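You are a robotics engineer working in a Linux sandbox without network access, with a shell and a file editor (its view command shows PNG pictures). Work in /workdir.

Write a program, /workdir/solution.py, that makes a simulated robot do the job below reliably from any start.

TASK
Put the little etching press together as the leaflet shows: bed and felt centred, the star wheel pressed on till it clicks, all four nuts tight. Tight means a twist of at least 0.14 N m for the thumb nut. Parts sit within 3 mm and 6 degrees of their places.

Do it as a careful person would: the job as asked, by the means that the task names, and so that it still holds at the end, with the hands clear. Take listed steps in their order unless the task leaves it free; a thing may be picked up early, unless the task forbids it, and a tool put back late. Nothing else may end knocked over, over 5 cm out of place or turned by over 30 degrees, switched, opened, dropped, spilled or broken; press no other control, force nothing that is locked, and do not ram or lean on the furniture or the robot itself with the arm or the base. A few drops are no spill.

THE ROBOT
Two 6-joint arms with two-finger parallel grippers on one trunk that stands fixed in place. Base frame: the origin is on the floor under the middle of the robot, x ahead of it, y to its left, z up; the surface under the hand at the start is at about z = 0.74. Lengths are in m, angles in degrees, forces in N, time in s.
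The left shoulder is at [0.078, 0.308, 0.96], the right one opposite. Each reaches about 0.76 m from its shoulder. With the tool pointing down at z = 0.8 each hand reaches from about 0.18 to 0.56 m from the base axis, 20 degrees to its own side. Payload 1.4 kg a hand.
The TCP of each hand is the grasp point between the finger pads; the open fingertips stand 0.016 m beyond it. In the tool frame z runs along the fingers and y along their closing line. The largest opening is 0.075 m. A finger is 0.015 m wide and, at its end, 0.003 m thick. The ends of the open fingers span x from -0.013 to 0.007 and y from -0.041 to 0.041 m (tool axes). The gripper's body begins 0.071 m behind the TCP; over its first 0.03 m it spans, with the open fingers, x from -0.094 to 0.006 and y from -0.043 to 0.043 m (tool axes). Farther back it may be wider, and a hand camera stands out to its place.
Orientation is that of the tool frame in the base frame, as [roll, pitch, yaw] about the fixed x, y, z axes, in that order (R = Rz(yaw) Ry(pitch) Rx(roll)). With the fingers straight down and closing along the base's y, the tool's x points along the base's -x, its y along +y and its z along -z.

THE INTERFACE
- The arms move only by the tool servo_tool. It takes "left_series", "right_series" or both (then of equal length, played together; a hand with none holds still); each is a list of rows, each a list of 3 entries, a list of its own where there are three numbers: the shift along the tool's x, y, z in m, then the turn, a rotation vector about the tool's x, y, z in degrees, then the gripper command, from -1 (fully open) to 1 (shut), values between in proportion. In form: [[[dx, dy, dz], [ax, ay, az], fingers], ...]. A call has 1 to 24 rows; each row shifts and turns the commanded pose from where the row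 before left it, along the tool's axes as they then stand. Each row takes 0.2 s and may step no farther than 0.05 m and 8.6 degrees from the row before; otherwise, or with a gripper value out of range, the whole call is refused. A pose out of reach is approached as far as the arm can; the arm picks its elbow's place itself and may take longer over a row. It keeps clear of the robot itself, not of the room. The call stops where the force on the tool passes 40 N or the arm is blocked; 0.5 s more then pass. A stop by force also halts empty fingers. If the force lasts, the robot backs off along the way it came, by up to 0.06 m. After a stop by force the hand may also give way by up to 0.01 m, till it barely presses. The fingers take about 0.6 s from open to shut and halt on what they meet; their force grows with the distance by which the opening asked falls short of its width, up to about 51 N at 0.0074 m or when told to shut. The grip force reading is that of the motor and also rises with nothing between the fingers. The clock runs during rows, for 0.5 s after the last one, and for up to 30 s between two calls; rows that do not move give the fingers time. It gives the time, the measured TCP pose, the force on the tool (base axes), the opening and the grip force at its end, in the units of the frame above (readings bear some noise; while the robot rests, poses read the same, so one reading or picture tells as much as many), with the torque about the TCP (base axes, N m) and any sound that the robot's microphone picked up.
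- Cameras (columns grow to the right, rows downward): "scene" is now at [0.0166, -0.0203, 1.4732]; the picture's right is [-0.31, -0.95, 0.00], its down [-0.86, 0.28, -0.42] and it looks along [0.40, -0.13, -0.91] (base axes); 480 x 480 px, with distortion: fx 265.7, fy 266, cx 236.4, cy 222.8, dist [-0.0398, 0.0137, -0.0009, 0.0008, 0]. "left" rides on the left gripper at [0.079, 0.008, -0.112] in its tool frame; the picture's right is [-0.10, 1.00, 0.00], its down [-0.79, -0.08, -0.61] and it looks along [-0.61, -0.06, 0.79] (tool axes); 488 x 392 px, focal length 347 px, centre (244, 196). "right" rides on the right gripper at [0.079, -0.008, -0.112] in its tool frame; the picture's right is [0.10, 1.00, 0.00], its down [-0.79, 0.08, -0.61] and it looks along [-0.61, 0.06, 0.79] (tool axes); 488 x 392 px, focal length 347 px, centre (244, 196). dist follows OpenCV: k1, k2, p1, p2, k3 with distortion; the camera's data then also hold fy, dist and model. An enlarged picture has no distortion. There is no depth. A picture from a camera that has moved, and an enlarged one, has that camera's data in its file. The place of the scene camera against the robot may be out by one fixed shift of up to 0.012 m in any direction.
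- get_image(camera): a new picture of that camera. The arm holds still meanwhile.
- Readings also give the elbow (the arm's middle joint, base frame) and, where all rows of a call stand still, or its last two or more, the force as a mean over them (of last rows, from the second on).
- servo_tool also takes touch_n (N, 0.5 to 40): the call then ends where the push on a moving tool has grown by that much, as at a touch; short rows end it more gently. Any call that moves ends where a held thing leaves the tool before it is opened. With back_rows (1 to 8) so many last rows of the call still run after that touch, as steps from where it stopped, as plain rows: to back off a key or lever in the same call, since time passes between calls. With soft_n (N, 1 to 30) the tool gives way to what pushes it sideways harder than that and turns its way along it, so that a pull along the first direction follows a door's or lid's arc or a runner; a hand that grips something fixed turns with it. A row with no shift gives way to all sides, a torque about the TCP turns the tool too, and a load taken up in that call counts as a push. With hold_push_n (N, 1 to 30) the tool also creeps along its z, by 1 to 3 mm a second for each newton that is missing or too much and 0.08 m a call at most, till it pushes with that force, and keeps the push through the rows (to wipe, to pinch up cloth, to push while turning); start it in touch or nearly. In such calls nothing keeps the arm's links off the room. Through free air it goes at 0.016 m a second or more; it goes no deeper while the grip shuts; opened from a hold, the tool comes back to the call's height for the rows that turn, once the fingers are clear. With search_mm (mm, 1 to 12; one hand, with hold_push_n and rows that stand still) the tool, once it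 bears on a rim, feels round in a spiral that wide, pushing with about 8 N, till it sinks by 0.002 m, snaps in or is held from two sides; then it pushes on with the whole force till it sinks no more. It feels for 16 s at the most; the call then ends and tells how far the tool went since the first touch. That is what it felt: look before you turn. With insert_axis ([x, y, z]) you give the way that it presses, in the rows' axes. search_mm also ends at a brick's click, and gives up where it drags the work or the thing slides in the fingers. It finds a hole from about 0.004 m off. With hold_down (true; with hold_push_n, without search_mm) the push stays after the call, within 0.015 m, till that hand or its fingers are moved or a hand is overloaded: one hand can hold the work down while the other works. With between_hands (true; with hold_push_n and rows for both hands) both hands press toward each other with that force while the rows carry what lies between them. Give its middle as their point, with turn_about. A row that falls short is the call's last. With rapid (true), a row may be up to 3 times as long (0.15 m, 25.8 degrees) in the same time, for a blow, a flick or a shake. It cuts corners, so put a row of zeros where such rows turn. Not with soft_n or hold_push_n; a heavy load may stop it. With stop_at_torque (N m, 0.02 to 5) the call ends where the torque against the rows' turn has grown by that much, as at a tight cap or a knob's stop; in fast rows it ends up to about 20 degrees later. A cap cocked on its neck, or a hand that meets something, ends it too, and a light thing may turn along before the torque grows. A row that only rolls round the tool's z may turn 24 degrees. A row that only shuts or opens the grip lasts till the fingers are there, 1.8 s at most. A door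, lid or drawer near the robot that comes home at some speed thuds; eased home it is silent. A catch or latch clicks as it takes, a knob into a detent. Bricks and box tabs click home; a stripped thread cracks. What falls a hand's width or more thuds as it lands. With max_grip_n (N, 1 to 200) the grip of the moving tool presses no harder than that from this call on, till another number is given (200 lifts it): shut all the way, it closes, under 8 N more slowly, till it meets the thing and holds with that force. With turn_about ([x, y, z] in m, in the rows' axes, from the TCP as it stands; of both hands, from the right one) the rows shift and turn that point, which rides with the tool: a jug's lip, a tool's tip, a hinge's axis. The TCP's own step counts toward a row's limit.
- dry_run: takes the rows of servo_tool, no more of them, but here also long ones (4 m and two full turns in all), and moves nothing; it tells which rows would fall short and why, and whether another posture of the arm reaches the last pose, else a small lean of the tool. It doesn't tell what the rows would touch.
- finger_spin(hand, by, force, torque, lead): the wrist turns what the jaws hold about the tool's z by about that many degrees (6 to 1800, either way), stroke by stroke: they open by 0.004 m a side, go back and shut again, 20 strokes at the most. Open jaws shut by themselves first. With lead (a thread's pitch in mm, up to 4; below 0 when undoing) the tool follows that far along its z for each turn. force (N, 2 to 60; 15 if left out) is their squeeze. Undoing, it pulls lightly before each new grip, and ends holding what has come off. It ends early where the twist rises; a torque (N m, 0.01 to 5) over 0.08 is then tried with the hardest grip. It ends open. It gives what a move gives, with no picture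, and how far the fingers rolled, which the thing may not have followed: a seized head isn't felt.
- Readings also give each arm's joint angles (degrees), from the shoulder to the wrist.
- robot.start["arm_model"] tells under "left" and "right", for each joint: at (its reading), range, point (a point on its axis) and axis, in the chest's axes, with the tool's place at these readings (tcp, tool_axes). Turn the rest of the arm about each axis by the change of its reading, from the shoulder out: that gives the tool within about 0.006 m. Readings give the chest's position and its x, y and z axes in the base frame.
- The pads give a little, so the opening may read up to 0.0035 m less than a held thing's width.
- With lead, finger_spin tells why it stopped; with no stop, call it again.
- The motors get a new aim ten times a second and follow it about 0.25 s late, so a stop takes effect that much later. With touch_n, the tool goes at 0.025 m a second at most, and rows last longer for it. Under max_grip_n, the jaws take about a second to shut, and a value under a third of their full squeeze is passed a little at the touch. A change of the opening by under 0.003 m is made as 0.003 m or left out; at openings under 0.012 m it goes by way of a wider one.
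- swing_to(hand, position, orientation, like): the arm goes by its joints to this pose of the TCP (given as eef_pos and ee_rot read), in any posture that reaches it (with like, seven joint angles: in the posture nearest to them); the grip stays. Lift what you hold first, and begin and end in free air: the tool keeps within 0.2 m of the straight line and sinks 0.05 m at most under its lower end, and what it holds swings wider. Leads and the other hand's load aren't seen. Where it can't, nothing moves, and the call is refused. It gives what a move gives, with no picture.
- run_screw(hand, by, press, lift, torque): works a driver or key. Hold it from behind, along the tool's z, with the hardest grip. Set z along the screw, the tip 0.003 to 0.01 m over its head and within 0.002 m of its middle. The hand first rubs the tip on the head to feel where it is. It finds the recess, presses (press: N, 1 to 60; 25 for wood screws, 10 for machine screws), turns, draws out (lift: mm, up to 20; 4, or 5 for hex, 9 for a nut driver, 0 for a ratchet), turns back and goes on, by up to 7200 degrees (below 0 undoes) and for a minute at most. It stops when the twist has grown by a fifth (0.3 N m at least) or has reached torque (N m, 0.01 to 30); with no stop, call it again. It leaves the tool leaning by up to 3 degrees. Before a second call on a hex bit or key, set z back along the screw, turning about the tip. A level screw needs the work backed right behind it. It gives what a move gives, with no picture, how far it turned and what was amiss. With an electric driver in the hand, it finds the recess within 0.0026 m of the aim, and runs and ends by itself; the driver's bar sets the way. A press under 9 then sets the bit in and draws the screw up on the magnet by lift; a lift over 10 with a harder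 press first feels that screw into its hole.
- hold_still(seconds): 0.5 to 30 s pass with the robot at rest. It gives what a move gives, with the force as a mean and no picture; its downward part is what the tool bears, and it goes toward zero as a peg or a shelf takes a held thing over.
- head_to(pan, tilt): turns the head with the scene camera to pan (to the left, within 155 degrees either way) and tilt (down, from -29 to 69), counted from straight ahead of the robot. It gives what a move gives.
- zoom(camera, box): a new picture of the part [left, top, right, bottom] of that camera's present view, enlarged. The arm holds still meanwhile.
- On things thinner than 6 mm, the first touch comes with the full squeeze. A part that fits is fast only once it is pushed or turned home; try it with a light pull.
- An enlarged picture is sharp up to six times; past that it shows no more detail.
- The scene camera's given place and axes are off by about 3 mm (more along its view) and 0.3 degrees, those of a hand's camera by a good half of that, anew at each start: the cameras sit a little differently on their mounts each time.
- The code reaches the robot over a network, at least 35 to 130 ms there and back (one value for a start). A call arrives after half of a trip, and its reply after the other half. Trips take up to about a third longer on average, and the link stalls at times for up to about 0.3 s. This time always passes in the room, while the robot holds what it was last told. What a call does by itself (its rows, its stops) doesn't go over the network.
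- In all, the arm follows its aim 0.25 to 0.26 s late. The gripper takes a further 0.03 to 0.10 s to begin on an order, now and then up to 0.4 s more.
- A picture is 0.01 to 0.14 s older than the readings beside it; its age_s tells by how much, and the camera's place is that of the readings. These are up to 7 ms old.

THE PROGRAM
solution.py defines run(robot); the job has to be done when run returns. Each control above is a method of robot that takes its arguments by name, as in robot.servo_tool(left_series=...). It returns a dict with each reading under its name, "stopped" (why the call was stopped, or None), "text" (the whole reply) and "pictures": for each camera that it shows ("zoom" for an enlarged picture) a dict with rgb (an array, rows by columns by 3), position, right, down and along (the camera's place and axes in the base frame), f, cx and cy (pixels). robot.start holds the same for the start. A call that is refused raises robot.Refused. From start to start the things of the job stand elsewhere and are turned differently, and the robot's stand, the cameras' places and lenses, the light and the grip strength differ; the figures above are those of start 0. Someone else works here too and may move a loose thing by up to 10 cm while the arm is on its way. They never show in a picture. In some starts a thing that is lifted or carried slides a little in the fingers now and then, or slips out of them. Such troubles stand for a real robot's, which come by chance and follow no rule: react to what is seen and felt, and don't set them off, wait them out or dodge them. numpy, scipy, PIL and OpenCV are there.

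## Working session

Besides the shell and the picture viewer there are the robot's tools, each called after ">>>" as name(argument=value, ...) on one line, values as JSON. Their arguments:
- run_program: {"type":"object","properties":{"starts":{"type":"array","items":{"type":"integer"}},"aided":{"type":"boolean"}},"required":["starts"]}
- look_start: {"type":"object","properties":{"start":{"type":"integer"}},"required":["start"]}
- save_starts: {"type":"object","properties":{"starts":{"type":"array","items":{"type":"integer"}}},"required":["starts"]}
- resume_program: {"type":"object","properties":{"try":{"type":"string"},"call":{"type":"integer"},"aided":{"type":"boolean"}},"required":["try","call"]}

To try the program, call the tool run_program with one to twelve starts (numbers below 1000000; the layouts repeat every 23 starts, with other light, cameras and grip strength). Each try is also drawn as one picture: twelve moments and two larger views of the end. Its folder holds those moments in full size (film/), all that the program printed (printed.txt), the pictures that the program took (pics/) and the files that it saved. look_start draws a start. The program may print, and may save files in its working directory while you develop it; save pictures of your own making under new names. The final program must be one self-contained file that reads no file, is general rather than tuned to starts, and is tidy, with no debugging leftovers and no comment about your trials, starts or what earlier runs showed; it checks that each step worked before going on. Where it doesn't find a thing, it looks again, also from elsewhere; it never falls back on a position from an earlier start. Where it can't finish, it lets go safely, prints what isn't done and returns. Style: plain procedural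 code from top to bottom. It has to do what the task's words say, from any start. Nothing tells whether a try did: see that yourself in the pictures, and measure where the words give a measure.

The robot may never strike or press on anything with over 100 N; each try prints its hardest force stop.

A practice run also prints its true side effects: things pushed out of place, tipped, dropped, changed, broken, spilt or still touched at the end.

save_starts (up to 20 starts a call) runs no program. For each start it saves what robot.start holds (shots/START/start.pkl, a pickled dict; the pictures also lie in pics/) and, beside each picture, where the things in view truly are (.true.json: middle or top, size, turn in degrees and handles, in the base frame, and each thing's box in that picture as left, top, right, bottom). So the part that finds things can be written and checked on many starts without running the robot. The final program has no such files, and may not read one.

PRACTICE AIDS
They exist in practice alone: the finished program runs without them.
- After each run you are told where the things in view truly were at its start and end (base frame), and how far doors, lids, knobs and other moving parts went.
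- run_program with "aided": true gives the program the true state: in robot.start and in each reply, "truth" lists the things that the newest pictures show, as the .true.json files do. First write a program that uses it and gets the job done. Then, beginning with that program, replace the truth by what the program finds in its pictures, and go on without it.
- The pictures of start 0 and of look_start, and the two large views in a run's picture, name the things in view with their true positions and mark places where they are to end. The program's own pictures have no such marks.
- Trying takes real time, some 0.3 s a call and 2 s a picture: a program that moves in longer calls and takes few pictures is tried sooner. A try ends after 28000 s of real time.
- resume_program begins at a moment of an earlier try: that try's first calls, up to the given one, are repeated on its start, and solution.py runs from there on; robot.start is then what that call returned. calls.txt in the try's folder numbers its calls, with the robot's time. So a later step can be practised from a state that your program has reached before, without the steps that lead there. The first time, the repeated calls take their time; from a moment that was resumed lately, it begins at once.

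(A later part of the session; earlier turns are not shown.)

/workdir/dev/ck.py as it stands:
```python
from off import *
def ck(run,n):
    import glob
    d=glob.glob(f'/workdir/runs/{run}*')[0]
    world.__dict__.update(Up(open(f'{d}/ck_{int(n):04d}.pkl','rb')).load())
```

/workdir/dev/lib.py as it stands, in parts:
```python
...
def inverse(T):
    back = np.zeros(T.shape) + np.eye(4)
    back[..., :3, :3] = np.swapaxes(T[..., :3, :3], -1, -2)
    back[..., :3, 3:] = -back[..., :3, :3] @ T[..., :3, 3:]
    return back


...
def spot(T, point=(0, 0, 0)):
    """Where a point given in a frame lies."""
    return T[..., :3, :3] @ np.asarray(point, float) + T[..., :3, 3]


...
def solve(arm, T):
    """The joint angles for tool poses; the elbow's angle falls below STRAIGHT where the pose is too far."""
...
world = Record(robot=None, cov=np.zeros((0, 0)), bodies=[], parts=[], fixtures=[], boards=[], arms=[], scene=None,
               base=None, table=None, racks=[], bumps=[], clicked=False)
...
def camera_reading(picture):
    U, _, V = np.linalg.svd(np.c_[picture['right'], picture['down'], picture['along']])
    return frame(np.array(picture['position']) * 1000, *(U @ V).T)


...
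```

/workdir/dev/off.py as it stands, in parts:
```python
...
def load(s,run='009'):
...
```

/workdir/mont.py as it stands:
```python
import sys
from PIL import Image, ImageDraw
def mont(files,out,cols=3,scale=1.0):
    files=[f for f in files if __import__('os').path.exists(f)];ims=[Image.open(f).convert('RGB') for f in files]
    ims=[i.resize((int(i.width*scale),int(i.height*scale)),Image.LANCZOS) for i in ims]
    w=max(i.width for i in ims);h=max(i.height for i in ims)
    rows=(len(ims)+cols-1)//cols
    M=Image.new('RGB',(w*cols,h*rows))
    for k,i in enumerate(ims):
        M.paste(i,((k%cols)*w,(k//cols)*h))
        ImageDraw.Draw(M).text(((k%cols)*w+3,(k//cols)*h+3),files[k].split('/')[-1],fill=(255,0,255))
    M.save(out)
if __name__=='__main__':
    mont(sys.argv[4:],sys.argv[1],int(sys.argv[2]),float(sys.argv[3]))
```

View /tmp/m.png

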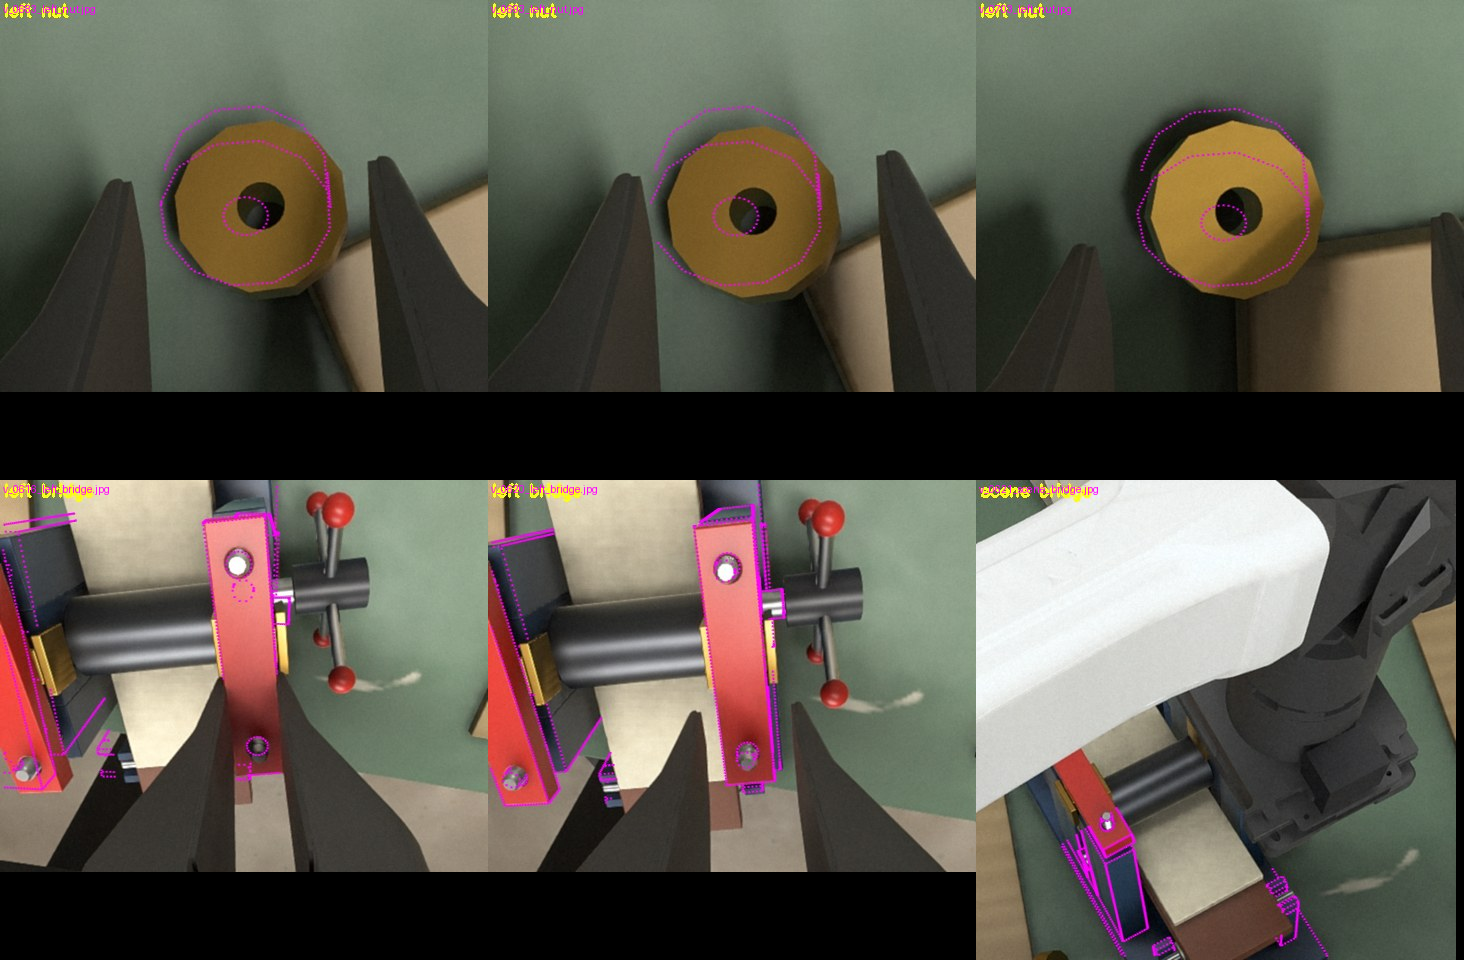

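```bash
cd /workdir/runs/034_start4; python3 ../../mont.py /tmp/m.png 4 0.8 v_0299_right_drive.jpg v_0304_right_drive.jpg v_0305_scene_drive.jpg v_0308_right_drive.jpg v_0355_right_wheel.jpg v_0356_scene_wheel.jpg v_0359_right_wheel.jpg v_0360_scene_wheel.jpg v_0363_left_wheel.jpg v_0375_right_wheel.jpg v_0380_right_wheel.jpg v_0409_right_wheel.jpg
```

```text
(no output)
```

View /tmp/m.png

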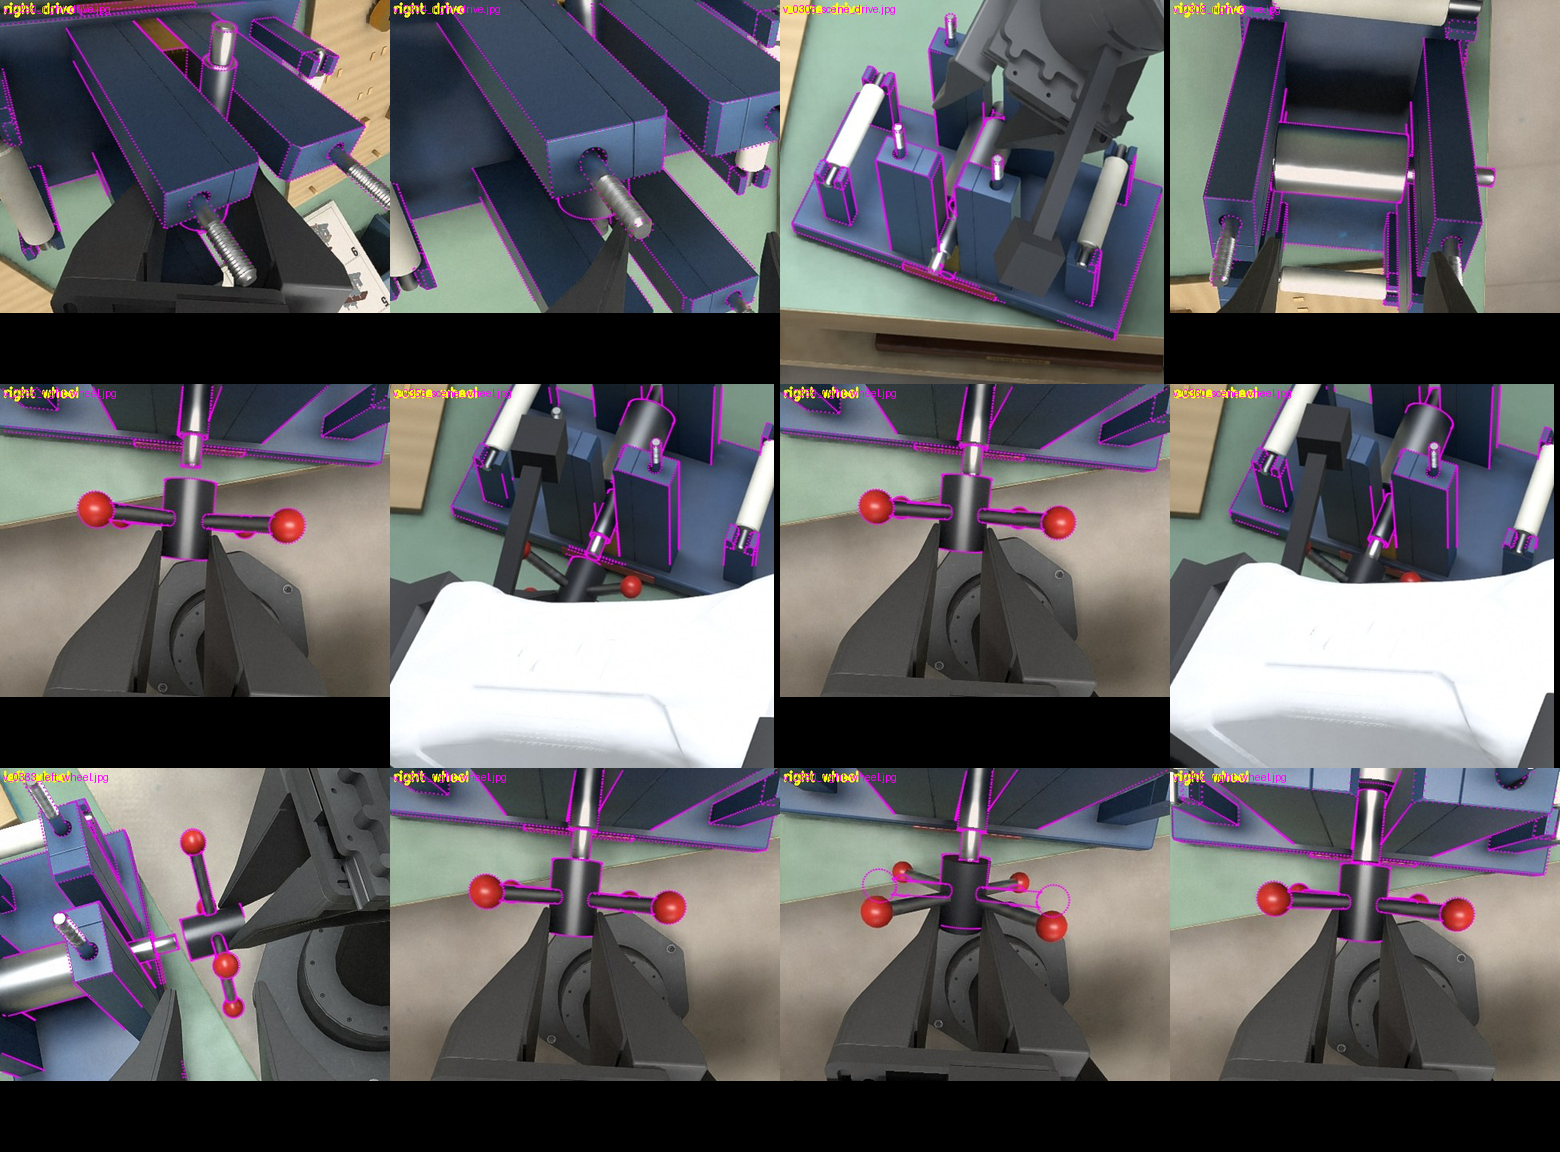

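```bash
cd /workdir/runs/034_start6; grep -E "^\[(45[5-9]|4[6-9][0-9]) " printed.txt | cut -c1-150 | head -48; python3 ../../mont.py /tmp/m.png 4 0.8 $(ls v_04[6-9]*bed*| head -8); ls v_04[6-9]*
```

```text
[458 t880]    see right bed True 0.82 n315 s2.8 [ 0.8 -2.6 -4.2 -0.8 -0.7 -0.1] 
[459 t881]    slide right miss [ 1.5  0.3  1.2 -0.4 -0.5  0.1] F [-4.8 -0.4  0.8]
[460 t883] arrive [ 1.1 -0.1  0.8  0.  -0.1 -0. ] 
[461 t883]    see right bed True 0.81 n304 s2.7 [-0.   2.3 -2.   0.3 -0.1  0.1] 
[462 t886] arrive [-1.4 -1.1 -1.1  0.1  0.2 -0.1] 
[463 t888] arrive [-0.6  0.5 -1.  -0.3  0.   0.2] 
[464 t890]    slide right miss [-0.3  0.   0.8 -0.2 -0.4  0.1] F [-4.  -0.1  1.2]
[467 t894]    slide right miss [ 3.1  0.2  5.6 -0.  -0.6 -0. ] F [-0.3  0.9 -2.7]
[467 t894] grip bed right False cost 39.0 open 70.0 hold [  1.   4.  14.   0. 178. -25.] lean 17 
[467 t894] set_aside True bed 
[467 t894] checkpoint bed
[467 t894] set_aside False bed 
[471 t909]    see right bed True 0.74 n121 s0.7 [ 1.5  3.2  0.  -0.1  0.6 -0.7] 
[472 t910]    slide right miss [ 1.  -0.8  1.7 -0.4 -0.3 -0.7] F [-6.4  0.   1.5]
[473 t911]    slide right miss [-2.6  0.3 -1.1  0.2  0.1  0.2] F [-6.6  0.6  0.2]
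[474 t911]    see right bed True 0.82 n85 s4.5 [-23.9 -12.8  -2.2   0.1   2.5   0.2] 
[474 t911] draw_nearer True [ 618. -347.  759.    1.    2.   87.] 
[474 t911] checkpoint bed
[474 t911] set_aside False bed 
[477 t915]    see right bed True 0.74 n138 s1.9 [ 1.8 -4.3 -0.1  0.4 -1.   0.6] 
[478 t916]    slide right miss [ 2.3 -1.1 -3.5 -0.2 -0.8  0.2] F [0.3 0.  2.3]
[479 t917]    slide right miss [ 0.1  0.1  1.2 -0.1 -0.1 -0.3] F [-4.4  0.8  1.9]
[480 t917]    see right bed True 0.64 n168 s2.6 [-2.3 -2.4 -0.8 -0.6  2.1 -0.3] 
[481 t919]    slide right miss [-5.1 -0.9 -2.1 -0.5  1.5 -0.5] F [-5.8  1.2  1.4]
[482 t920]    slide right miss [-0.2  0.2 -0.1  0.3 -0.1  0. ] F [-2.8  0.8  0.8]
[483 t921]    slide right miss [ 3.  -0.2  0.2  0.  -1.   0. ] F [-0.4 -0.9  1.2]
[485 t926]    slide right miss [-2.7  0.9 -2.5  0.3  1.2  0. ] F [-0.6  0.2 -2.4]
[485 t926] draw_nearer True [ 595. -347.  759.    1.    4.   62.] 
[485 t926] checkpoint bed
[487 t932]    see scene base True 0.75 n107 s2.8 [-6.5 -0.3 11.1  0.   0.1 -0.5] 
[487 t932]    see scene felt True 0.82 n244 s1.5 [ 6.4 -4.5 -9.7 -0.2 -0.  -0.3] 
[487 t932]    see scene top True 0.79 n89 s0.9 [ 1.9 -1.2 -3.8  0.1  0.5 -0. ] 
[487 t932] register bed q0.71 [ 674. -334.  761.    8.   11.   85.] 
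[487 t932] set_aside False bed 
[487 t932] draw_nearer False [ 674. -334.  761.    8.   11.   85.] 
[487 t932] set_aside False bed 
[491 t945]    see right felt True 0.86 n197 s2.2 [ 0.3 -1.1 -4.  -0.1  0.1  0.3] 
[492 t946]    slide right miss [ 0.2 -0.8 -1.3 -0.4  0.3 -0.3] F [-5.4 -0.7  0.2]
[493 t948] arrive [ 0.8 -1.7  1.9 -0.1 -0.1 -0.5] 
[494 t948]    see right felt True 0.86 n204 s2.9 [-0.4  1.9 -1.2  0.5 -0.1  0.1] 
[495 t950] arrive [-1.4  0.2 -0.3 -0.1  0.2  0.2] 
[496 t953] arrive [ 0.6  0.3  0.7 -0.3 -0.2  0.2] 
[497 t954]    slide right miss [ 2.8 -0.1  3.2 -0.3 -0.4  0.2] F [ 3.2 -0.5 -0.2]
[498 t955]    slide right miss [-4.1 -0.5 -1.5 -0.3  0.7 -0.1] F [ 1.2 -0.4  1.1]
[499 t957] grip felt right True cost 53.7 open 53.6 hold [  1.   0.  15.   0. 180.   0.] lean 1 
v_0461_right_bed.jpg
v_0471_right_bed.jpg
v_0474_right_bed.jpg
v_0477_right_bed.jpg
v_0480_right_bed.jpg
v_0491_right_felt.jpg
v_0494_right_felt.jpg
```

View /tmp/m.png

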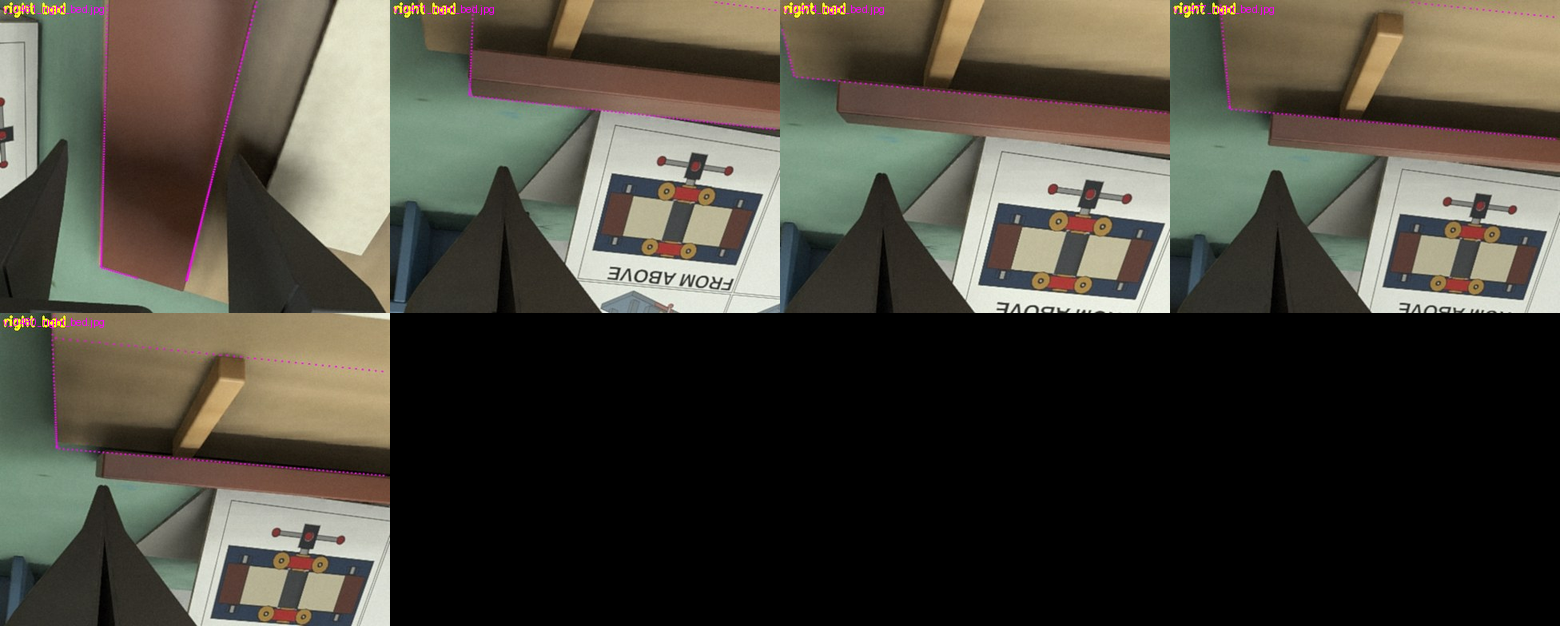

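```bash
cd /workdir; grep -n "can't take" runs/034_start*/printed.txt | cut -c1-260; n=$(grep -n "can't take" runs/034_start0/printed.txt | head -1 | cut -d: -f1); sed -n "$((n-45)),$((n+32))p" runs/034_start0/printed.txt | grep -vE "see \w+ (base|cheek|bridge|drive)|checkpoint" | cut -c1-200
```

```text
runs/034_start0/printed.txt:1518:[723 t1314]   TEXT servo_tool left hand out of reach, approached as far as the arm can: row 1 (row 1: the arm can't take that pose from this posture; short by 0.0 m and 6.0 degrees)
runs/034_start2/printed.txt:1559:[831 t1440]   TEXT servo_tool left hand out of reach, approached as far as the arm can: row 1 (row 1: the arm can't take that pose from this posture; short by 0.0 m and 3.0 degrees)
runs/034_start6/printed.txt:184:[150 t330]   TEXT servo_tool left hand out of reach, approached as far as the arm can: row 1 (row 1: the arm can't take that pose from this posture; short by 0.0 m and 3.0 degrees)
runs/034_start9/printed.txt:108:[109 t255]   TEXT servo_tool left hand out of reach, approached as far as the arm can: row 1 (row 1: the arm can't take that pose from this posture; short by 0.0 m and 4.0 degrees)
[713 t1299]    see scene nut False 0.00 n0  
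[713 t1299] measure True nut miss [  0.4   0.5 -11.2   0.2  -0.1   0. ] in hand [   1.   -1.   18. -125.  -97.   34.] 
[714 t1302] arrive [-0.2  0.2  0.1  0.  -0.   0.2] 
[714 t1302] line_up miss [ -0.1   0.2 -11.4   0.   -0.    0. ] 
[715 t1303]    slide left miss [ 0.5 -0.3 -0.6  0.1  0.1  0.1] F [ 0.1 -1.9 -1.3]
[716 t1303]    see left nut True 0.84 n146 s0.4 [-0.  -0.1 -0.5  0.4  3.2 -0.3] 
[717 t1303]    see scene nut False 0.00 n0  
[717 t1303] measure True nut miss [-1.1 -1.3 -9.6 -0.2 -3.   0. ] in hand [   1.   -1.   18. -123.  -95.   36.] 
[717 t1303] lower True drop 9.0 miss [-1.1 -1.3 -9.6 -0.2 -3.   0. ] 
[720 t1310]    slide left miss [ -6.9   6.9 -12.1   4.    3.9   0.1] F [-8.5  8.  -9.1]
[721 t1310]    see left nut True 0.82 n199 s4.0 [  4.6  -4.8 -11.    0.5   0.8  -4. ] 
[722 t1310]    see scene nut True 0.84 n103 s2.9 [-8.1  2.6 -1.7 -0.  -0.8  0.5] 
[722 t1310] measure True nut miss [ 0.3 -0.2 13.4 -0.5 -0.1  0. ] in hand  
[722 t1310] release 1 [('nut', array([-0.8,  0.1, -6.9, -0.3,  0.1,  0. ]))] 
[723 t1314]   TEXT servo_tool left hand out of reach, approached as far as the arm can: row 1 (row 1: the arm can't take that pose from this posture; short by 0.0 m and 6.0 degrees)
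[726 t1323]    see left nut True 0.72 n217 s1.7 [ -2.3  -1.7   1.4   1.    0.2 -12.6] 
[726 t1323] grip nut left False cost 6.2 open 34.4 hold [  -1.   -3.   16. -105.  136.    9.] lean 9 
[730 t1334]    see left nut True 0.78 n214 s0.7 [-0.9  1.4  1.  -0.2 -0.  -0.1] 
[731 t1335]    slide left miss [ 0.9 -0.8  1.6 -0.1 -0.2 -0.1] F [ 1.9 -1.2 -1.7]
[732 t1337] arrive [ 0.6 -1.7  0.9 -0.4 -0.4 -0.1] 
[733 t1337]    see left nut True 0.77 n203 s3.4 [-1.2 -0.4  0.8  0.2 -0.1 -0.2] 
[734 t1339] arrive [-1.8  0.8 -0.3 -0.   0.1  0.1] 
[735 t1341] arrive [-0.8  0.9  0.8  0.2  0.1  0.2] 
[736 t1344] arrive [ 1.2 -0.2  1.1 -0.4 -0.1  0. ] 
[737 t1345]    slide left miss [-0.9 -0.1 -0.5 -0.4 -0.  -0.1] F [-1.7  0.   1.6]
[738 t1346] grip nut left True cost 6.2 open 22.7 hold [ -1.   3.  16. 105. 136.  -9.] lean 9 
[739 t1348]   STOP servo_tool stopped in row 7 (left hand): the held thing left the tool
[739 t1348]    slide left miss [-1.3 -0.2  1.2  0.2  0.5 -0.1] F [ 0.8 -0.6 -1.5]
[740 t1348]    see left nut False 0.26 n111 s2.5 [ 0.2 -1.4 -1.3 -3.3 -2.2  3. ] 
[741 t1354] TROUBLE the nut slipped out of the left hand ['insert', 'travel', 'servo', 'lose_load']
Trouble: the nut slipped out of the left hand
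[762 t1363]    see scene nut True 0.83 n76 s1.0 [-1.6 -0.5  3.8  0.  -0.1 -0.1] 
[762 t1363] register nut q0.81 [283. 229. 756.  -0.  -0.  -2.] 
[765 t1374]    see left nut True 0.82 n212 s1.6 [-1.4 -0.2  1.5  0.3 -0.2 -3. ] 
[766 t1375]    slide left miss [ 1.5  0.5  2.  -0.2  0.1  0.3] F [ 2.4 -0.5 -1.1]
[767 t1377] arrive [ 1.5 -0.4  0.5 -0.2 -0.1  0.5] 
[768 t1377]    see left nut True 0.79 n213 s1.7 [ 0.6 -0.1  1.3  0.2 -0.  -0.3] 
[769 t1380] arrive [-0.6  0.8  0.6  0.4  0.  -0.1] 
[770 t1381]    slide left miss [-0.  -0.5 -0.5 -0.3 -0.  -0. ] F [-1.   1.2  2. ]
[771 t1383] grip nut left True cost 6.2 open 22.7 hold [  2.   2.  16. 162.  67. -14.] lean 9 
[772 t1385]    slide left miss [ 1.2 -0.7  0.8 -0.  -0.   0. ] F [-0.2  0.7 -2.4]
[773 t1385]    see left nut True 0.72 n176 s1.1 [-0.7  0.8  1.1  0.  -0.2 -0.3] 
```

```bash
cd /workdir && cat > dev/jt.py <<'E'
"""jt.py run ckpt arm from to: joint readings beside the hand's pictures"""
from ck import *
import json,glob,sys
run,c,k,a,b=sys.argv[1],*map(int,sys.argv[2:6])
ck(run,c)
arm=world.arms[k]
np.set_printoptions(precision=1,suppress=True,linewidth=200)
print(arm.error[:2])
for f in sorted(glob.glob(f'/workdir/runs/{run}/pics/*.json'),key=lambda f:int(f.split('/')[-1].split('_')[0])):
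    n=int(f.split('/')[-1].split('_')[0])
    if a<=n<=b:
        d=json.load(open(f))
        if abs(d['position'][2]-1.47)>0.1:
            T=camera_reading(d)@inverse(arm.camera.given)
            print(n,spot(T),solve(arm,T))
E
cd dev; ls ../runs/034_start0/ck_07*; python3 jt.py 034_start0 722 0 790 830; python3 - <<'E'
import pickle
d=pickle.load(open('/workdir/shots/0/start.pkl','rb'))
for j in d['arm_model']['left']['joints'] if 'joints' in d['arm_model']['left'] else [d['arm_model']['left']]: print(j)
E
```

```text
../runs/034_start0/ck_0722.pkl
../runs/034_start0/ck_0726.pkl
../runs/034_start0/ck_0741.pkl
../runs/034_start0/ck_0792.pkl
[[ 0.7  0.3  0.9  3.7 -0.6  1.2]
 [ 0.   0.1  0.   0.5 -0.1  0. ]]
793 [297.3 219.  803.9] [-21.9   6.6 140.8  22.8   8.   56.6]
818 [296.8 166.1 800.1] [-32.5  11.7 135.6  28.   10.   83.5]
821 [291.6 161.8 791.7] [-33.8  12.6 137.1  25.9  10.1  86.2]
826 [294.  161.8 804.5] [-33.8  10.6 135.7  29.    9.7  85.7]
829 [341.4 -55.8 944.9] [-49.7  38.4  60.4  70.3  -6.3 -50.3]
{'at': [-25.19, 5.33, 0.0, 102.59, 72.64, 90.54, -24.59], 'range': [[-148.0, 173.0], [-88.0, 118.0], [0.0, 0.0], [2.0, 175.0], [-88.0, 88.0], [2.0, 178.0], [-118.0, 118.0]], 'point': [[0.06, 0.3, -0.0409], [0.0781, 0.3085, 0.0], [0.0781, 0.3085, 0.0], [0.1003, 0.3189, 0.2629], [0.3279, 0.426, 0.2446], [0.363, 0.4425, 0.1702], [0.3268, 0.4259, 0.1353]], 'axis': [[0.0, 0.0, -1.0], [-0.4257, 0.9049, 0.0], [0.0, 0.0, 0.0], [-0.4257, 0.9049, 0.0], [-0.4257, 0.9049, 0.0], [0.9048, 0.4256, -0.0097], [0.0128, -0.0044, 0.9999]], 'slides': [False, False, False, False, False, False, False], 'tcp': [0.2812, 0.426, 0.0049], 'tool_axes': [[-0.9999, -0.0105, 0.0127], [-0.0104, 0.9999, 0.0045], [-0.0128, 0.0044, -0.9999]]}
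```

```bash
cd /workdir/dev; python3 jt.py 034_start0 722 0 829 860; grep -nE " 13(0[0-9]|1[0-9])\.[0-9] " ../runs/034_start0/calls.txt; echo; grep -E "^\[(14[0-9]|15[0-4]) " ../runs/034_start6/printed.txt | grep -v " see " | cut -c1-150; ls ../runs/034_start6/ck_01*;  python3 jt.py 034_start6 $(ls ../runs/034_start6/ck_01* | tail -1 | sed 's/.*ck_0//;s/.pkl//') 0 160 185
```

```text
[[ 0.7  0.3  0.9  3.7 -0.6  1.2]
 [ 0.   0.1  0.   0.5 -0.1  0. ]]
829 [341.4 -55.8 944.9] [-49.7  38.4  60.4  70.3  -6.3 -50.3]
832 [342.2 -56.9 935.8] [-49.9  37.7  63.7  67.   -6.6 -50. ]
835 [341.4 -54.1 930.1] [-49.8  37.1  65.9  65.5  -6.7 -49.6]
840 [341.3 -54.7 926.5] [-49.8  37.1  66.7  64.6  -6.7 -49.9]
845 [348.9 -52.6 954.6] [-52.4  38.2  58.4  82.    9.2 111.6]
850 [300.7 210.2 800.3] [-23.2   8.6 139.3  29.5 -18.8 -96.5]
853 [298.5 208.8 789.4] [-24.6  10.7 140.4  26.5 -20.3 -95.8]
858 [299.2 208.1 802. ] [-24.7   8.1 139.6  29.4 -20.3 -95.2]
714:714 1301.9 s servo_tool
715:715 1303.0 s servo_tool
716:716 1303.1 s zoom
717:717 1303.5 s zoom
718:718 1307.5 s servo_tool
719:719 1308.8 s servo_tool
720:720 1310.4 s servo_tool
721:721 1310.5 s zoom
722:722 1311.3 s zoom
723:723 1314.4 s servo_tool
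724:724 1319.9 s servo_tool

[140 t313] measure True cheek miss [   2.9    4.9 -145.     0.9   -0.6   -0. ] in hand [  64.  -25.   88. -104. -105.   37.] 
[141 t316] arrive [-0.1 -0.8  1.2 -0.2  0.1  0.1] 
[143 t316] measure True cheek miss [   1.2    0.  -140.8   -0.    -0.2    0. ] in hand [  64.  -25.   88. -104. -105.   37.] 
[144 t318] arrive [-0.2 -0.4  0.6  0.  -0.2  0.1] 
[144 t318] line_up miss [   0.3    0.3 -141.9    0.2    0.1    0.1] 
[145 t321]    slide left miss [-1.2 -0.2 -1.2 -0.   0.4 -0.2] F [ 2.1 -2.5 -1.9]
[147 t328]    slide left miss [-2.4  0.7 -1.8 -0.5 -0.  -0.2] F [-1.3  1.8  0.8]
[149 t328] measure True cheek miss [ 0.3 -0.9 -0.2  0.1 -0.6 -0.1] in hand [  64.  -24.   87. -104. -104.   37.] 
[149 t328] lower True drop 0.0 miss [ 0.3 -0.9 -0.2  0.1 -0.6 -0.1] 
[150 t330]   TEXT servo_tool left hand out of reach, approached as far as the arm can: row 1 (row 1: the arm can't take that pose from this posture; s
[151 t332]    slide left miss [-10.3  10.5  -3.1   0.2   0.3  -0.1] F [-0.3  0.  -1. ]
[153 t332] measure True cheek miss [-0.5 -0.3  0.2  0.2 -0.2  1. ] in hand  
[153 t332] release 1 [('cheek', array([-0.7, -1.3, -0.1, -0.5, -0. ,  0.6]))] 
[153 t332] checkpoint cheek
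../runs/034_start6/ck_0121.pkl
../runs/034_start6/ck_0153.pkl
[[-2.2 -0.6  0.9 -3.4 -2.1  0.4]
 [ 0.  -0.  -0.1  0.2  0.   0. ]]
162 [ 377.7    2.5 1009.3] [-47.7  18.3  79.6  53.5 -19.3 -28.5]
164 [ 379.7    0.8 1004.3] [-47.9  17.6  82.1  50.4 -20.1 -29.4]
167 [ 382.6   -1.  1000. ] [-47.9  17.3  83.9  47.9 -20.2 -29.1]
174 [385.4  -2.  857.3] [-47.7  25.1 106.6  17.8 -20.4 -29.1]
178 [395.6 -11.1 900.2] [-47.7  24.2  97.4  27.8 -20.6 -28.9]
182 [503.2 125.3 800.7] [-23.   41.1  91.8  22.8 -10.1 -22.7]
185 [498.6 124.6 784.5] [-23.1  42.2  94.   19.4  -8.9 -20.7]
```

```bash
cd /workdir; cp solution.py dev/solution_034.py; cat dev/x_go.py; cat build.py; nproc; cat > solution.py <<'E'
def run(robot):
    def show(r):
        print(r['text'][:900].replace('right_','\x00').split('\x00')[0]); print([l for l in r['text'].splitlines() if 'short' in l]); print('--')
    show(robot.start)
    z=[[0,0,0],[0,0,0]]
    f=1-2*40.5/75
    show(robot.servo_tool(left_series=[z+[f]]))
    show(robot.hold_still(seconds=1))
    show(robot.servo_tool(left_series=[z+[f]]))
    show(robot.servo_tool(left_series=[z+[f]]*3))
    show(robot.servo_tool(left_series=[[[0,0,-0.008],[0,0,0],f]]*5))
    show(robot.servo_tool(left_series=[z+[f]]*3))
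E
sed -n 145,152p runs/034_start6/calls.txt
```

```text
import traceback,resource
_adv=advance
def advance(kind):
    _adv(kind);save(kind)
_screw=screw
def screw(n,d):
    log('screw',n,d);_screw(n,d);save('screw')
_fh=free_hands
def free_hands():
    save('trouble?');_fh()
_T=Trouble.__init__
def _init(s,*a):
    _T(s,*a)
    if 'look from' not in a[0]: log('TROUBLE',*a,[f.name for f in traceback.extract_stack()[-5:-1]])
Trouble.__init__=_init
_attempt=attempt
def attempt(step,*a,**k):
    def f(*a):
        try: step(*a)
        except Trouble: raise
        except Exception: log('EXCEPTION');traceback.print_exc(limit=-4,file=sys.stdout);raise
    return _attempt(f,*a,**k)
_gr=get_ready
def get_ready():
    if getattr(world,'calls0',0): return
    _gr();log(world.red,[spot(b.T) for b in world.boards],[p.kind for p in missing()]);save()
_wake,_lp,_pb=wake,list_parts,place_base
def wake(robot):
    if not restore(robot): _wake(Spy(robot));_lp()
def list_parts(): pass
def place_base():
    if not mounted(): _pb()
_run=run
def run(robot):
    _run(robot);save('end')
    log('END',[(q.kind,seat_miss(q,SEATS[q.kind][q.number]).round(1)[:3].tolist()) for q in mounted()])
    log(f'cpu {time.process_time():.0f} rss {resource.getrusage(0).ru_maxrss/1e3:.0f}')
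import sys,glob,re
src=''.join(open(f).read() for f in sorted(glob.glob('/workdir/src/*.py')))
open('/workdir/dev/lib.py','w').write(src)
if len(sys.argv)>1:
    src+='\n\nimport sys;sys.path.insert(0,"/workdir/dev")\n'+open('/workdir/dev/aid.py').read()+'\n'+open(sys.argv[1]).read()
open('/workdir/solution.py','w').write(src)
print(len(src.split('\n')),'lines')
2
145 321.2 s servo_tool
146 326.9 s servo_tool
147 328.3 s servo_tool
148 328.4 s zoom
149 328.8 s zoom
150 330.4 s servo_tool
151 332.5 s servo_tool
152 332.6 s zoom
```

>>> resume_program(try="034_start6", call=147)

```text
start 6: the program ran to its end; ended at 336 s after 6 calls; force stops 0; side effects: none; picture: runs/035_start6/film.png
truly, at the start (base frame, m): press base middle [0.538, -0.057, 0.817], turned -84.0 degrees; side cheek middle [0.655, 0.27, 0.805], turned -90.0 degrees; pressure block middle [0.533, 0.282, 0.763], turned -109.0 degrees; bridge bar middle [0.575, 0.27, 0.762], turned -90.0 degrees; guide roller middle [0.5, 0.18, 0.756], turned -90.0 degrees; side cheek middle [0.655, 0.16, 0.805], turned -90.0 degrees; pressure block middle [0.53, 0.242, 0.763], turned 127.0 degrees; bridge bar middle [0.429, 0.145, 0.754], turned 97.0 degrees; guide roller middle [0.5, 0.128, 0.756], turned -90.0 degrees; long drive roller middle [0.468, -0.236, 0.764], turned -90.0 degrees; black top roller middle [0.48, -0.298, 0.764], turned -90.0 degrees; press bed middle [0.652, -0.315, 0.762], turned -90.0 degrees; press felt middle [0.57, -0.345, 0.759], turned -90.0 degrees; star wheel middle [0.419, -0.397, 0.765], turned 168.0 degrees; thumb nut middle [0.482, 0.344, 0.75], turned 70.0 degrees; thumb nut middle [0.532, 0.344, 0.749], turned -46.0 degrees
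truly, at the end (base frame, m): press base middle [0.417, -0.044, 0.817], turned -103.0 degrees; side cheek middle [0.454, -0.054, 0.812], turned -104.0 degrees; bridge bar middle [0.575, 0.27, 0.762], turned -90.0 degrees; guide roller middle [0.5, 0.179, 0.756], turned -90.0 degrees; side cheek middle [0.379, -0.036, 0.812], turned -103.0 degrees; bridge bar middle [0.429, 0.145, 0.754], turned 97.0 degrees; guide roller middle [0.5, 0.127, 0.756], turned -90.0 degrees; long drive roller middle [0.468, -0.236, 0.764], turned -90.0 degrees; black top roller middle [0.48, -0.298, 0.764], turned -90.0 degrees; press bed middle [0.652, -0.315, 0.762], turned -90.0 degrees; press felt middle [0.57, -0.345, 0.759], turned -90.0 degrees; star wheel middle [0.419, -0.397, 0.765], turned 168.0 degrees; thumb nut middle [0.532, 0.344, 0.749], turned -47.0 degrees; thumb nut middle [0.477, -0.583, 0.747], turned 61.0 degrees; press frame board middle [0.54, 0.215, 0.75], turned -90.0 degrees; press roller board middle [0.54, -0.315, 0.748], turned -90.0 degrees
1, 166.6]
left_force: [-1.8, 1.1, 0.9]
left_torque: [0.03, 0.09, -0.11]
left_opening: 0.0322
left_grasp_force: 59.6
left_joint angles: [47.8, 25.1, 0.0, 106.5, 17.9, 110.4, 29.1]
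left_elbow: [0.1489, 0.2021, 1.199]

[]
--
time: 329.7
left_eef_pos: [0.3848, -0.0021, 0.8573]
left_ee_rot: [178.7, 36.0, 166.3]
left_force: [-0.5, 0.4, 0.4]
left_mean force: [-0.78, 0.43, 0.12]
left_torque: [0.0, -0.01, 0.01]
left_opening: 0.0403
left_grasp_force: 0.0
left_joint angles: [47.8, 25.1, 0.0, 106.5, 18.1, 110.4, 29.0]
left_elbow: [0.1478, 0.2022, 1.1992]
left hand out of reach, approached as far as the arm can: row 1 (row 1: the arm can't take that pose from this posture; short by 0.0 m and 3.0 degrees)

["left hand out of reach, approached as far as the arm can: row 1 (row 1: the arm can't take that pose from this posture; short by 0.0 m and 3.0 degrees)"]
--
time: 331.3
left_eef_pos: [0.3848, -0.0021, 0.8573]
left_ee_rot: [178.7, 36.0, 166.3]
left_force: [0.1, 0.6, 0.3]
left_mean force: [-0.24, 0.44, -0.17]
left_torque: [0.03, 0.03, 0.01]
left_opening: 0.0403
left_grasp_force: 0.1
left_joint angles: [47.8, 25.1, 0.0, 106.5, 18.1, 110.4, 29.0]
left_elbow: [0.1478, 0.2022, 1.1992]

[]
--
time: 332.1
left_eef_pos: [0.3848, -0.0021, 0.8574]
left_ee_rot: [178.7, 36.0, 166.3]
left_force: [-0.9, 0.8, -0.4]
left_mean force: [-0.23, 0.34, 0.36]
left_torque: [-0.01, 0.0, 0.01]
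left_opening: 0.0403
left_grasp_force: 0.0
left_joint angles: [47.8, 25.1, 0.0, 106.5, 18.1, 110.4, 29.0]
left_elbow: [0.1478, 0.2022, 1.1992]

[]
--
time: 333.4
left_eef_pos: [0.3849, -0.0021, 0.8574]
left_ee_rot: [178.7, 36.0, 166.3]
left_force: [-0.7, 0.2, 0.5]
left_mean force: [-0.49, 0.0, 0.18]
left_torque: [-0.02, 0.02, -0.01]
left_opening: 0.0403
left_grasp_force: 0.1
left_joint angles: [47.8, 25.1, 0.0, 106.5, 18.1, 110.4, 29.0]
left_elbow: [0.1478, 0.2022, 1.1992]

[]
--
time: 335.0
left_eef_pos: [0.3735, -0.0093, 0.8944]
left_ee_rot: [179.2, 36.4, 166.2]
left_force: [1.4, -1.8, -0.6]
left_torque: [-0.04, -0.02, -0.02]
left_opening: 0.0403
left_grasp_force: 0.0
left_joint angles: [49.7, 21.1, 0.0, 103.1, 25.4, 111.0, 30.3]
left_elbow: [0.1339, 0.212, 1.206]

[]
--
time: 336.2
left_eef_pos: [0.3725, -0.0084, 0.8941]
left_ee_rot: [179.0, 36.2, 166.1]
left_force: [1.5, -2.0, -1.5]
left_mean force: [2.08, -2.52, -0.61]
left_torque: [-0.02, 0.01, -0.04]
left_opening: 0.0403
left_grasp_force: 0.0
left_joint angles: [49.7, 21.1, 0.0, 103.2, 25.6, 111.1, 30.4]
left_elbow: [0.1339, 0.212, 1.206]

[]
--
```

```bash
cd /workdir; for s in 0 4 6 8; do awk '/lower True/{f=1;next} f&&/slide/{s=$0} f&&/release|TROUBLE/{print k, s; f=0} /grip .* True/{k=$4" "$5}' runs/034_start$s/printed.txt | cut -c1-130; echo; done
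```

```text
cheek left [122 t278]    slide left miss [-2.2  2.8  2.   0.9  0.7 -0.1] F [ 0.1 -0.9 -1.5]
cheek left [156 t334]    slide left miss [-1.2  3.   0.6  1.2  0.6  0.1] F [ 0.3 -0.3 -2.3]
guide right [192 t403]    slide right miss [ 0.1 -0.1  3.7  0.1 -0.2 -0. ] F [ 1.9 -1.  -2.2]
guide left [267 t524]    slide left miss [ 0.4  0.6  4.7  0.1 -0.  -0. ] F [ 0.  -0.8 -1.9]
drive right [301 t586]    slide right miss [ 1.3  2.7  0.1 -0.1  0.2  0.2] F [ 0.7 -0.2 -1. ]
wheel right [383 t746]    slide right miss [ 0.4  0.1  0.6  0.   0.1 -0.1] F [ 0.1  0.1 -2.4]
bed right [415 t802]    slide right miss [-0.6 -0.1  2.2  0.1 -0.4 -0.1] F [ 0.4  0.2 -2. ]
felt right [460 t872]    slide right miss [-0.9 -1.   0.6 -0.2  0.3 -0. ] F [-0.3 -0.6 -2.2]
top right [491 t925]    slide right miss [ 2.2  1.7  2.5  0.4 -0.1  0. ] F [ 0.6  0.9 -1.7]
block right [539 t1002]    slide right miss [ 1.2  1.4  4.3  0.2 -0.4 -0. ] F [ 0.1  0.6 -1.5]
block left [574 t1065]    slide left miss [ 0.9 -0.7  5.5 -0.2 -0.2  0. ] F [ 0.1 -0.8 -1.6]
bridge left [606 t1113]    slide left miss [-2.   2.5  2.2  0.5  0.6  0.1] F [-3.6  3.1 -1.6]
bridge left [651 t1189]    slide left miss [-1.2  2.5  3.2  0.6  0.3  0. ] F [-0.6  1.4 -1.6]
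nut right [688 t1257]    slide right miss [-1.7 -1.  -0.5 -0.5  0.5 -0. ] F [-4.1 -3.6 -1.4]
nut left [720 t1310]    slide left miss [ -6.9   6.9 -12.1   4.    3.9   0.1] F [-8.5  8.  -9.1]
nut left [790 t1413]    slide left miss [ 0.4 -0.5  1.9  0.2  0.1  0.1] F [-2.   2.9 -1.9]
nut left [823 t1464]    slide left miss [  6.2 -13.7  -9.1   0.8   2.    1.7] F [ 0.8 -2.7 -0.7]

cheek left [134 t299]    slide left miss [-2.4  1.8  2.5  0.1  0.1 -0. ] F [-0.5  0.2 -1.7]
cheek left [211 t440]    slide left miss [-1.4  1.8  2.4  0.1  0.1  0. ] F [ 0.2 -0.8 -2.6]
guide left [241 t488]    slide left miss [ 0.2  0.2  6.8 -0.1 -0.2  0. ] F [ 0.   0.2 -2.4]
guide left [270 t528]    slide left miss [ 0.3  1.   4.3 -0.1 -0.4 -0. ] F [ 0.6 -0.3 -1.8]
drive right [303 t588]    slide right miss [ 2.1  2.3  1.8  0.1 -0.2  0. ] F [ 0.8  0.4 -1.3]
wheel right [430 t820]    slide right miss [ 2.6  0.9  4.1  0.5 -0.9  0.1] F [ 0.   0.3 -1.4]

cheek left [119 t281]    slide left miss [-2.9  3.   0.1  1.2  1.  -0.2] F [ 0.6  0.  -1.5]
cheek left [151 t332]    slide left miss [-10.3  10.5  -3.1   0.2   0.3  -0.1] F [-0.3  0.  -1. ]
guide left [202 t415]    slide left miss [-0.7  3.   5.8  0.3  0.2  0. ] F [ 3.9 -5.4 -0.8]
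guide left [262 t512]    slide left miss [-0.8  1.1  5.2  0.   0.   0.1] F [ 0.5  0.  -1.1]
drive right [390 t734]    slide right miss [ 1.6  1.7  2.9 -0.1 -0.3  0.1] F [-0.5  0.2 -2.3]
wheel right [447 t851]    slide right miss [ 2.  -0.1  3.2 -0.2  0.3 -0. ] F [ 0.1  0.9 -1.1]

cheek left [112 t263]    slide left miss [-2.1  1.1  1.4  0.5  1.  -0.1] F [-0.5  1.3 -1.5]
cheek left [145 t315]    slide left miss [-2.8  2.7  2.3  0.6  0.8 -0. ] F [ 0.5 -0.2 -2.1]
guide right [180 t381]    slide right miss [ 2.1  0.9  1.6  0.1 -0.3  0. ] F [ 0.3  0.4 -2.3]
guide left [215 t436]    slide left miss [-0.3  0.5  6.2 -0.1 -0.2  0.1] F [ 0.8 -0.7 -1.6]
drive right [248 t493]    slide right miss [ 1.7  1.4  0.9  0.  -0.3 -0. ] F [ 0.6  0.3 -2.4]
wheel right [287 t560]    slide right miss [ 1.5  0.8  0.3  0.  -0.1 -0. ] F [-0.8  0.6 -3. ]
bed right [339 t663]    slide right miss [-0.5  0.1  2.4 -0.   0.1  0. ] F [ 0.1 -0.4 -2.6]
felt right [395 t753]    slide right miss [-1.5 -0.3  3.1  0.1  0.1  0. ] F [-0.2 -0.1 -0.9]
top right [427 t807]    slide right miss [-4.1 -1.5  4.6 -0.7  0.8  0. ] F [ 0.9 -0.4 -2.1]
block left [491 t919]    slide left miss [-2.1  1.   2.7  0.   0.1 -0. ] F [ 0.2 -0.3 -2. ]
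```

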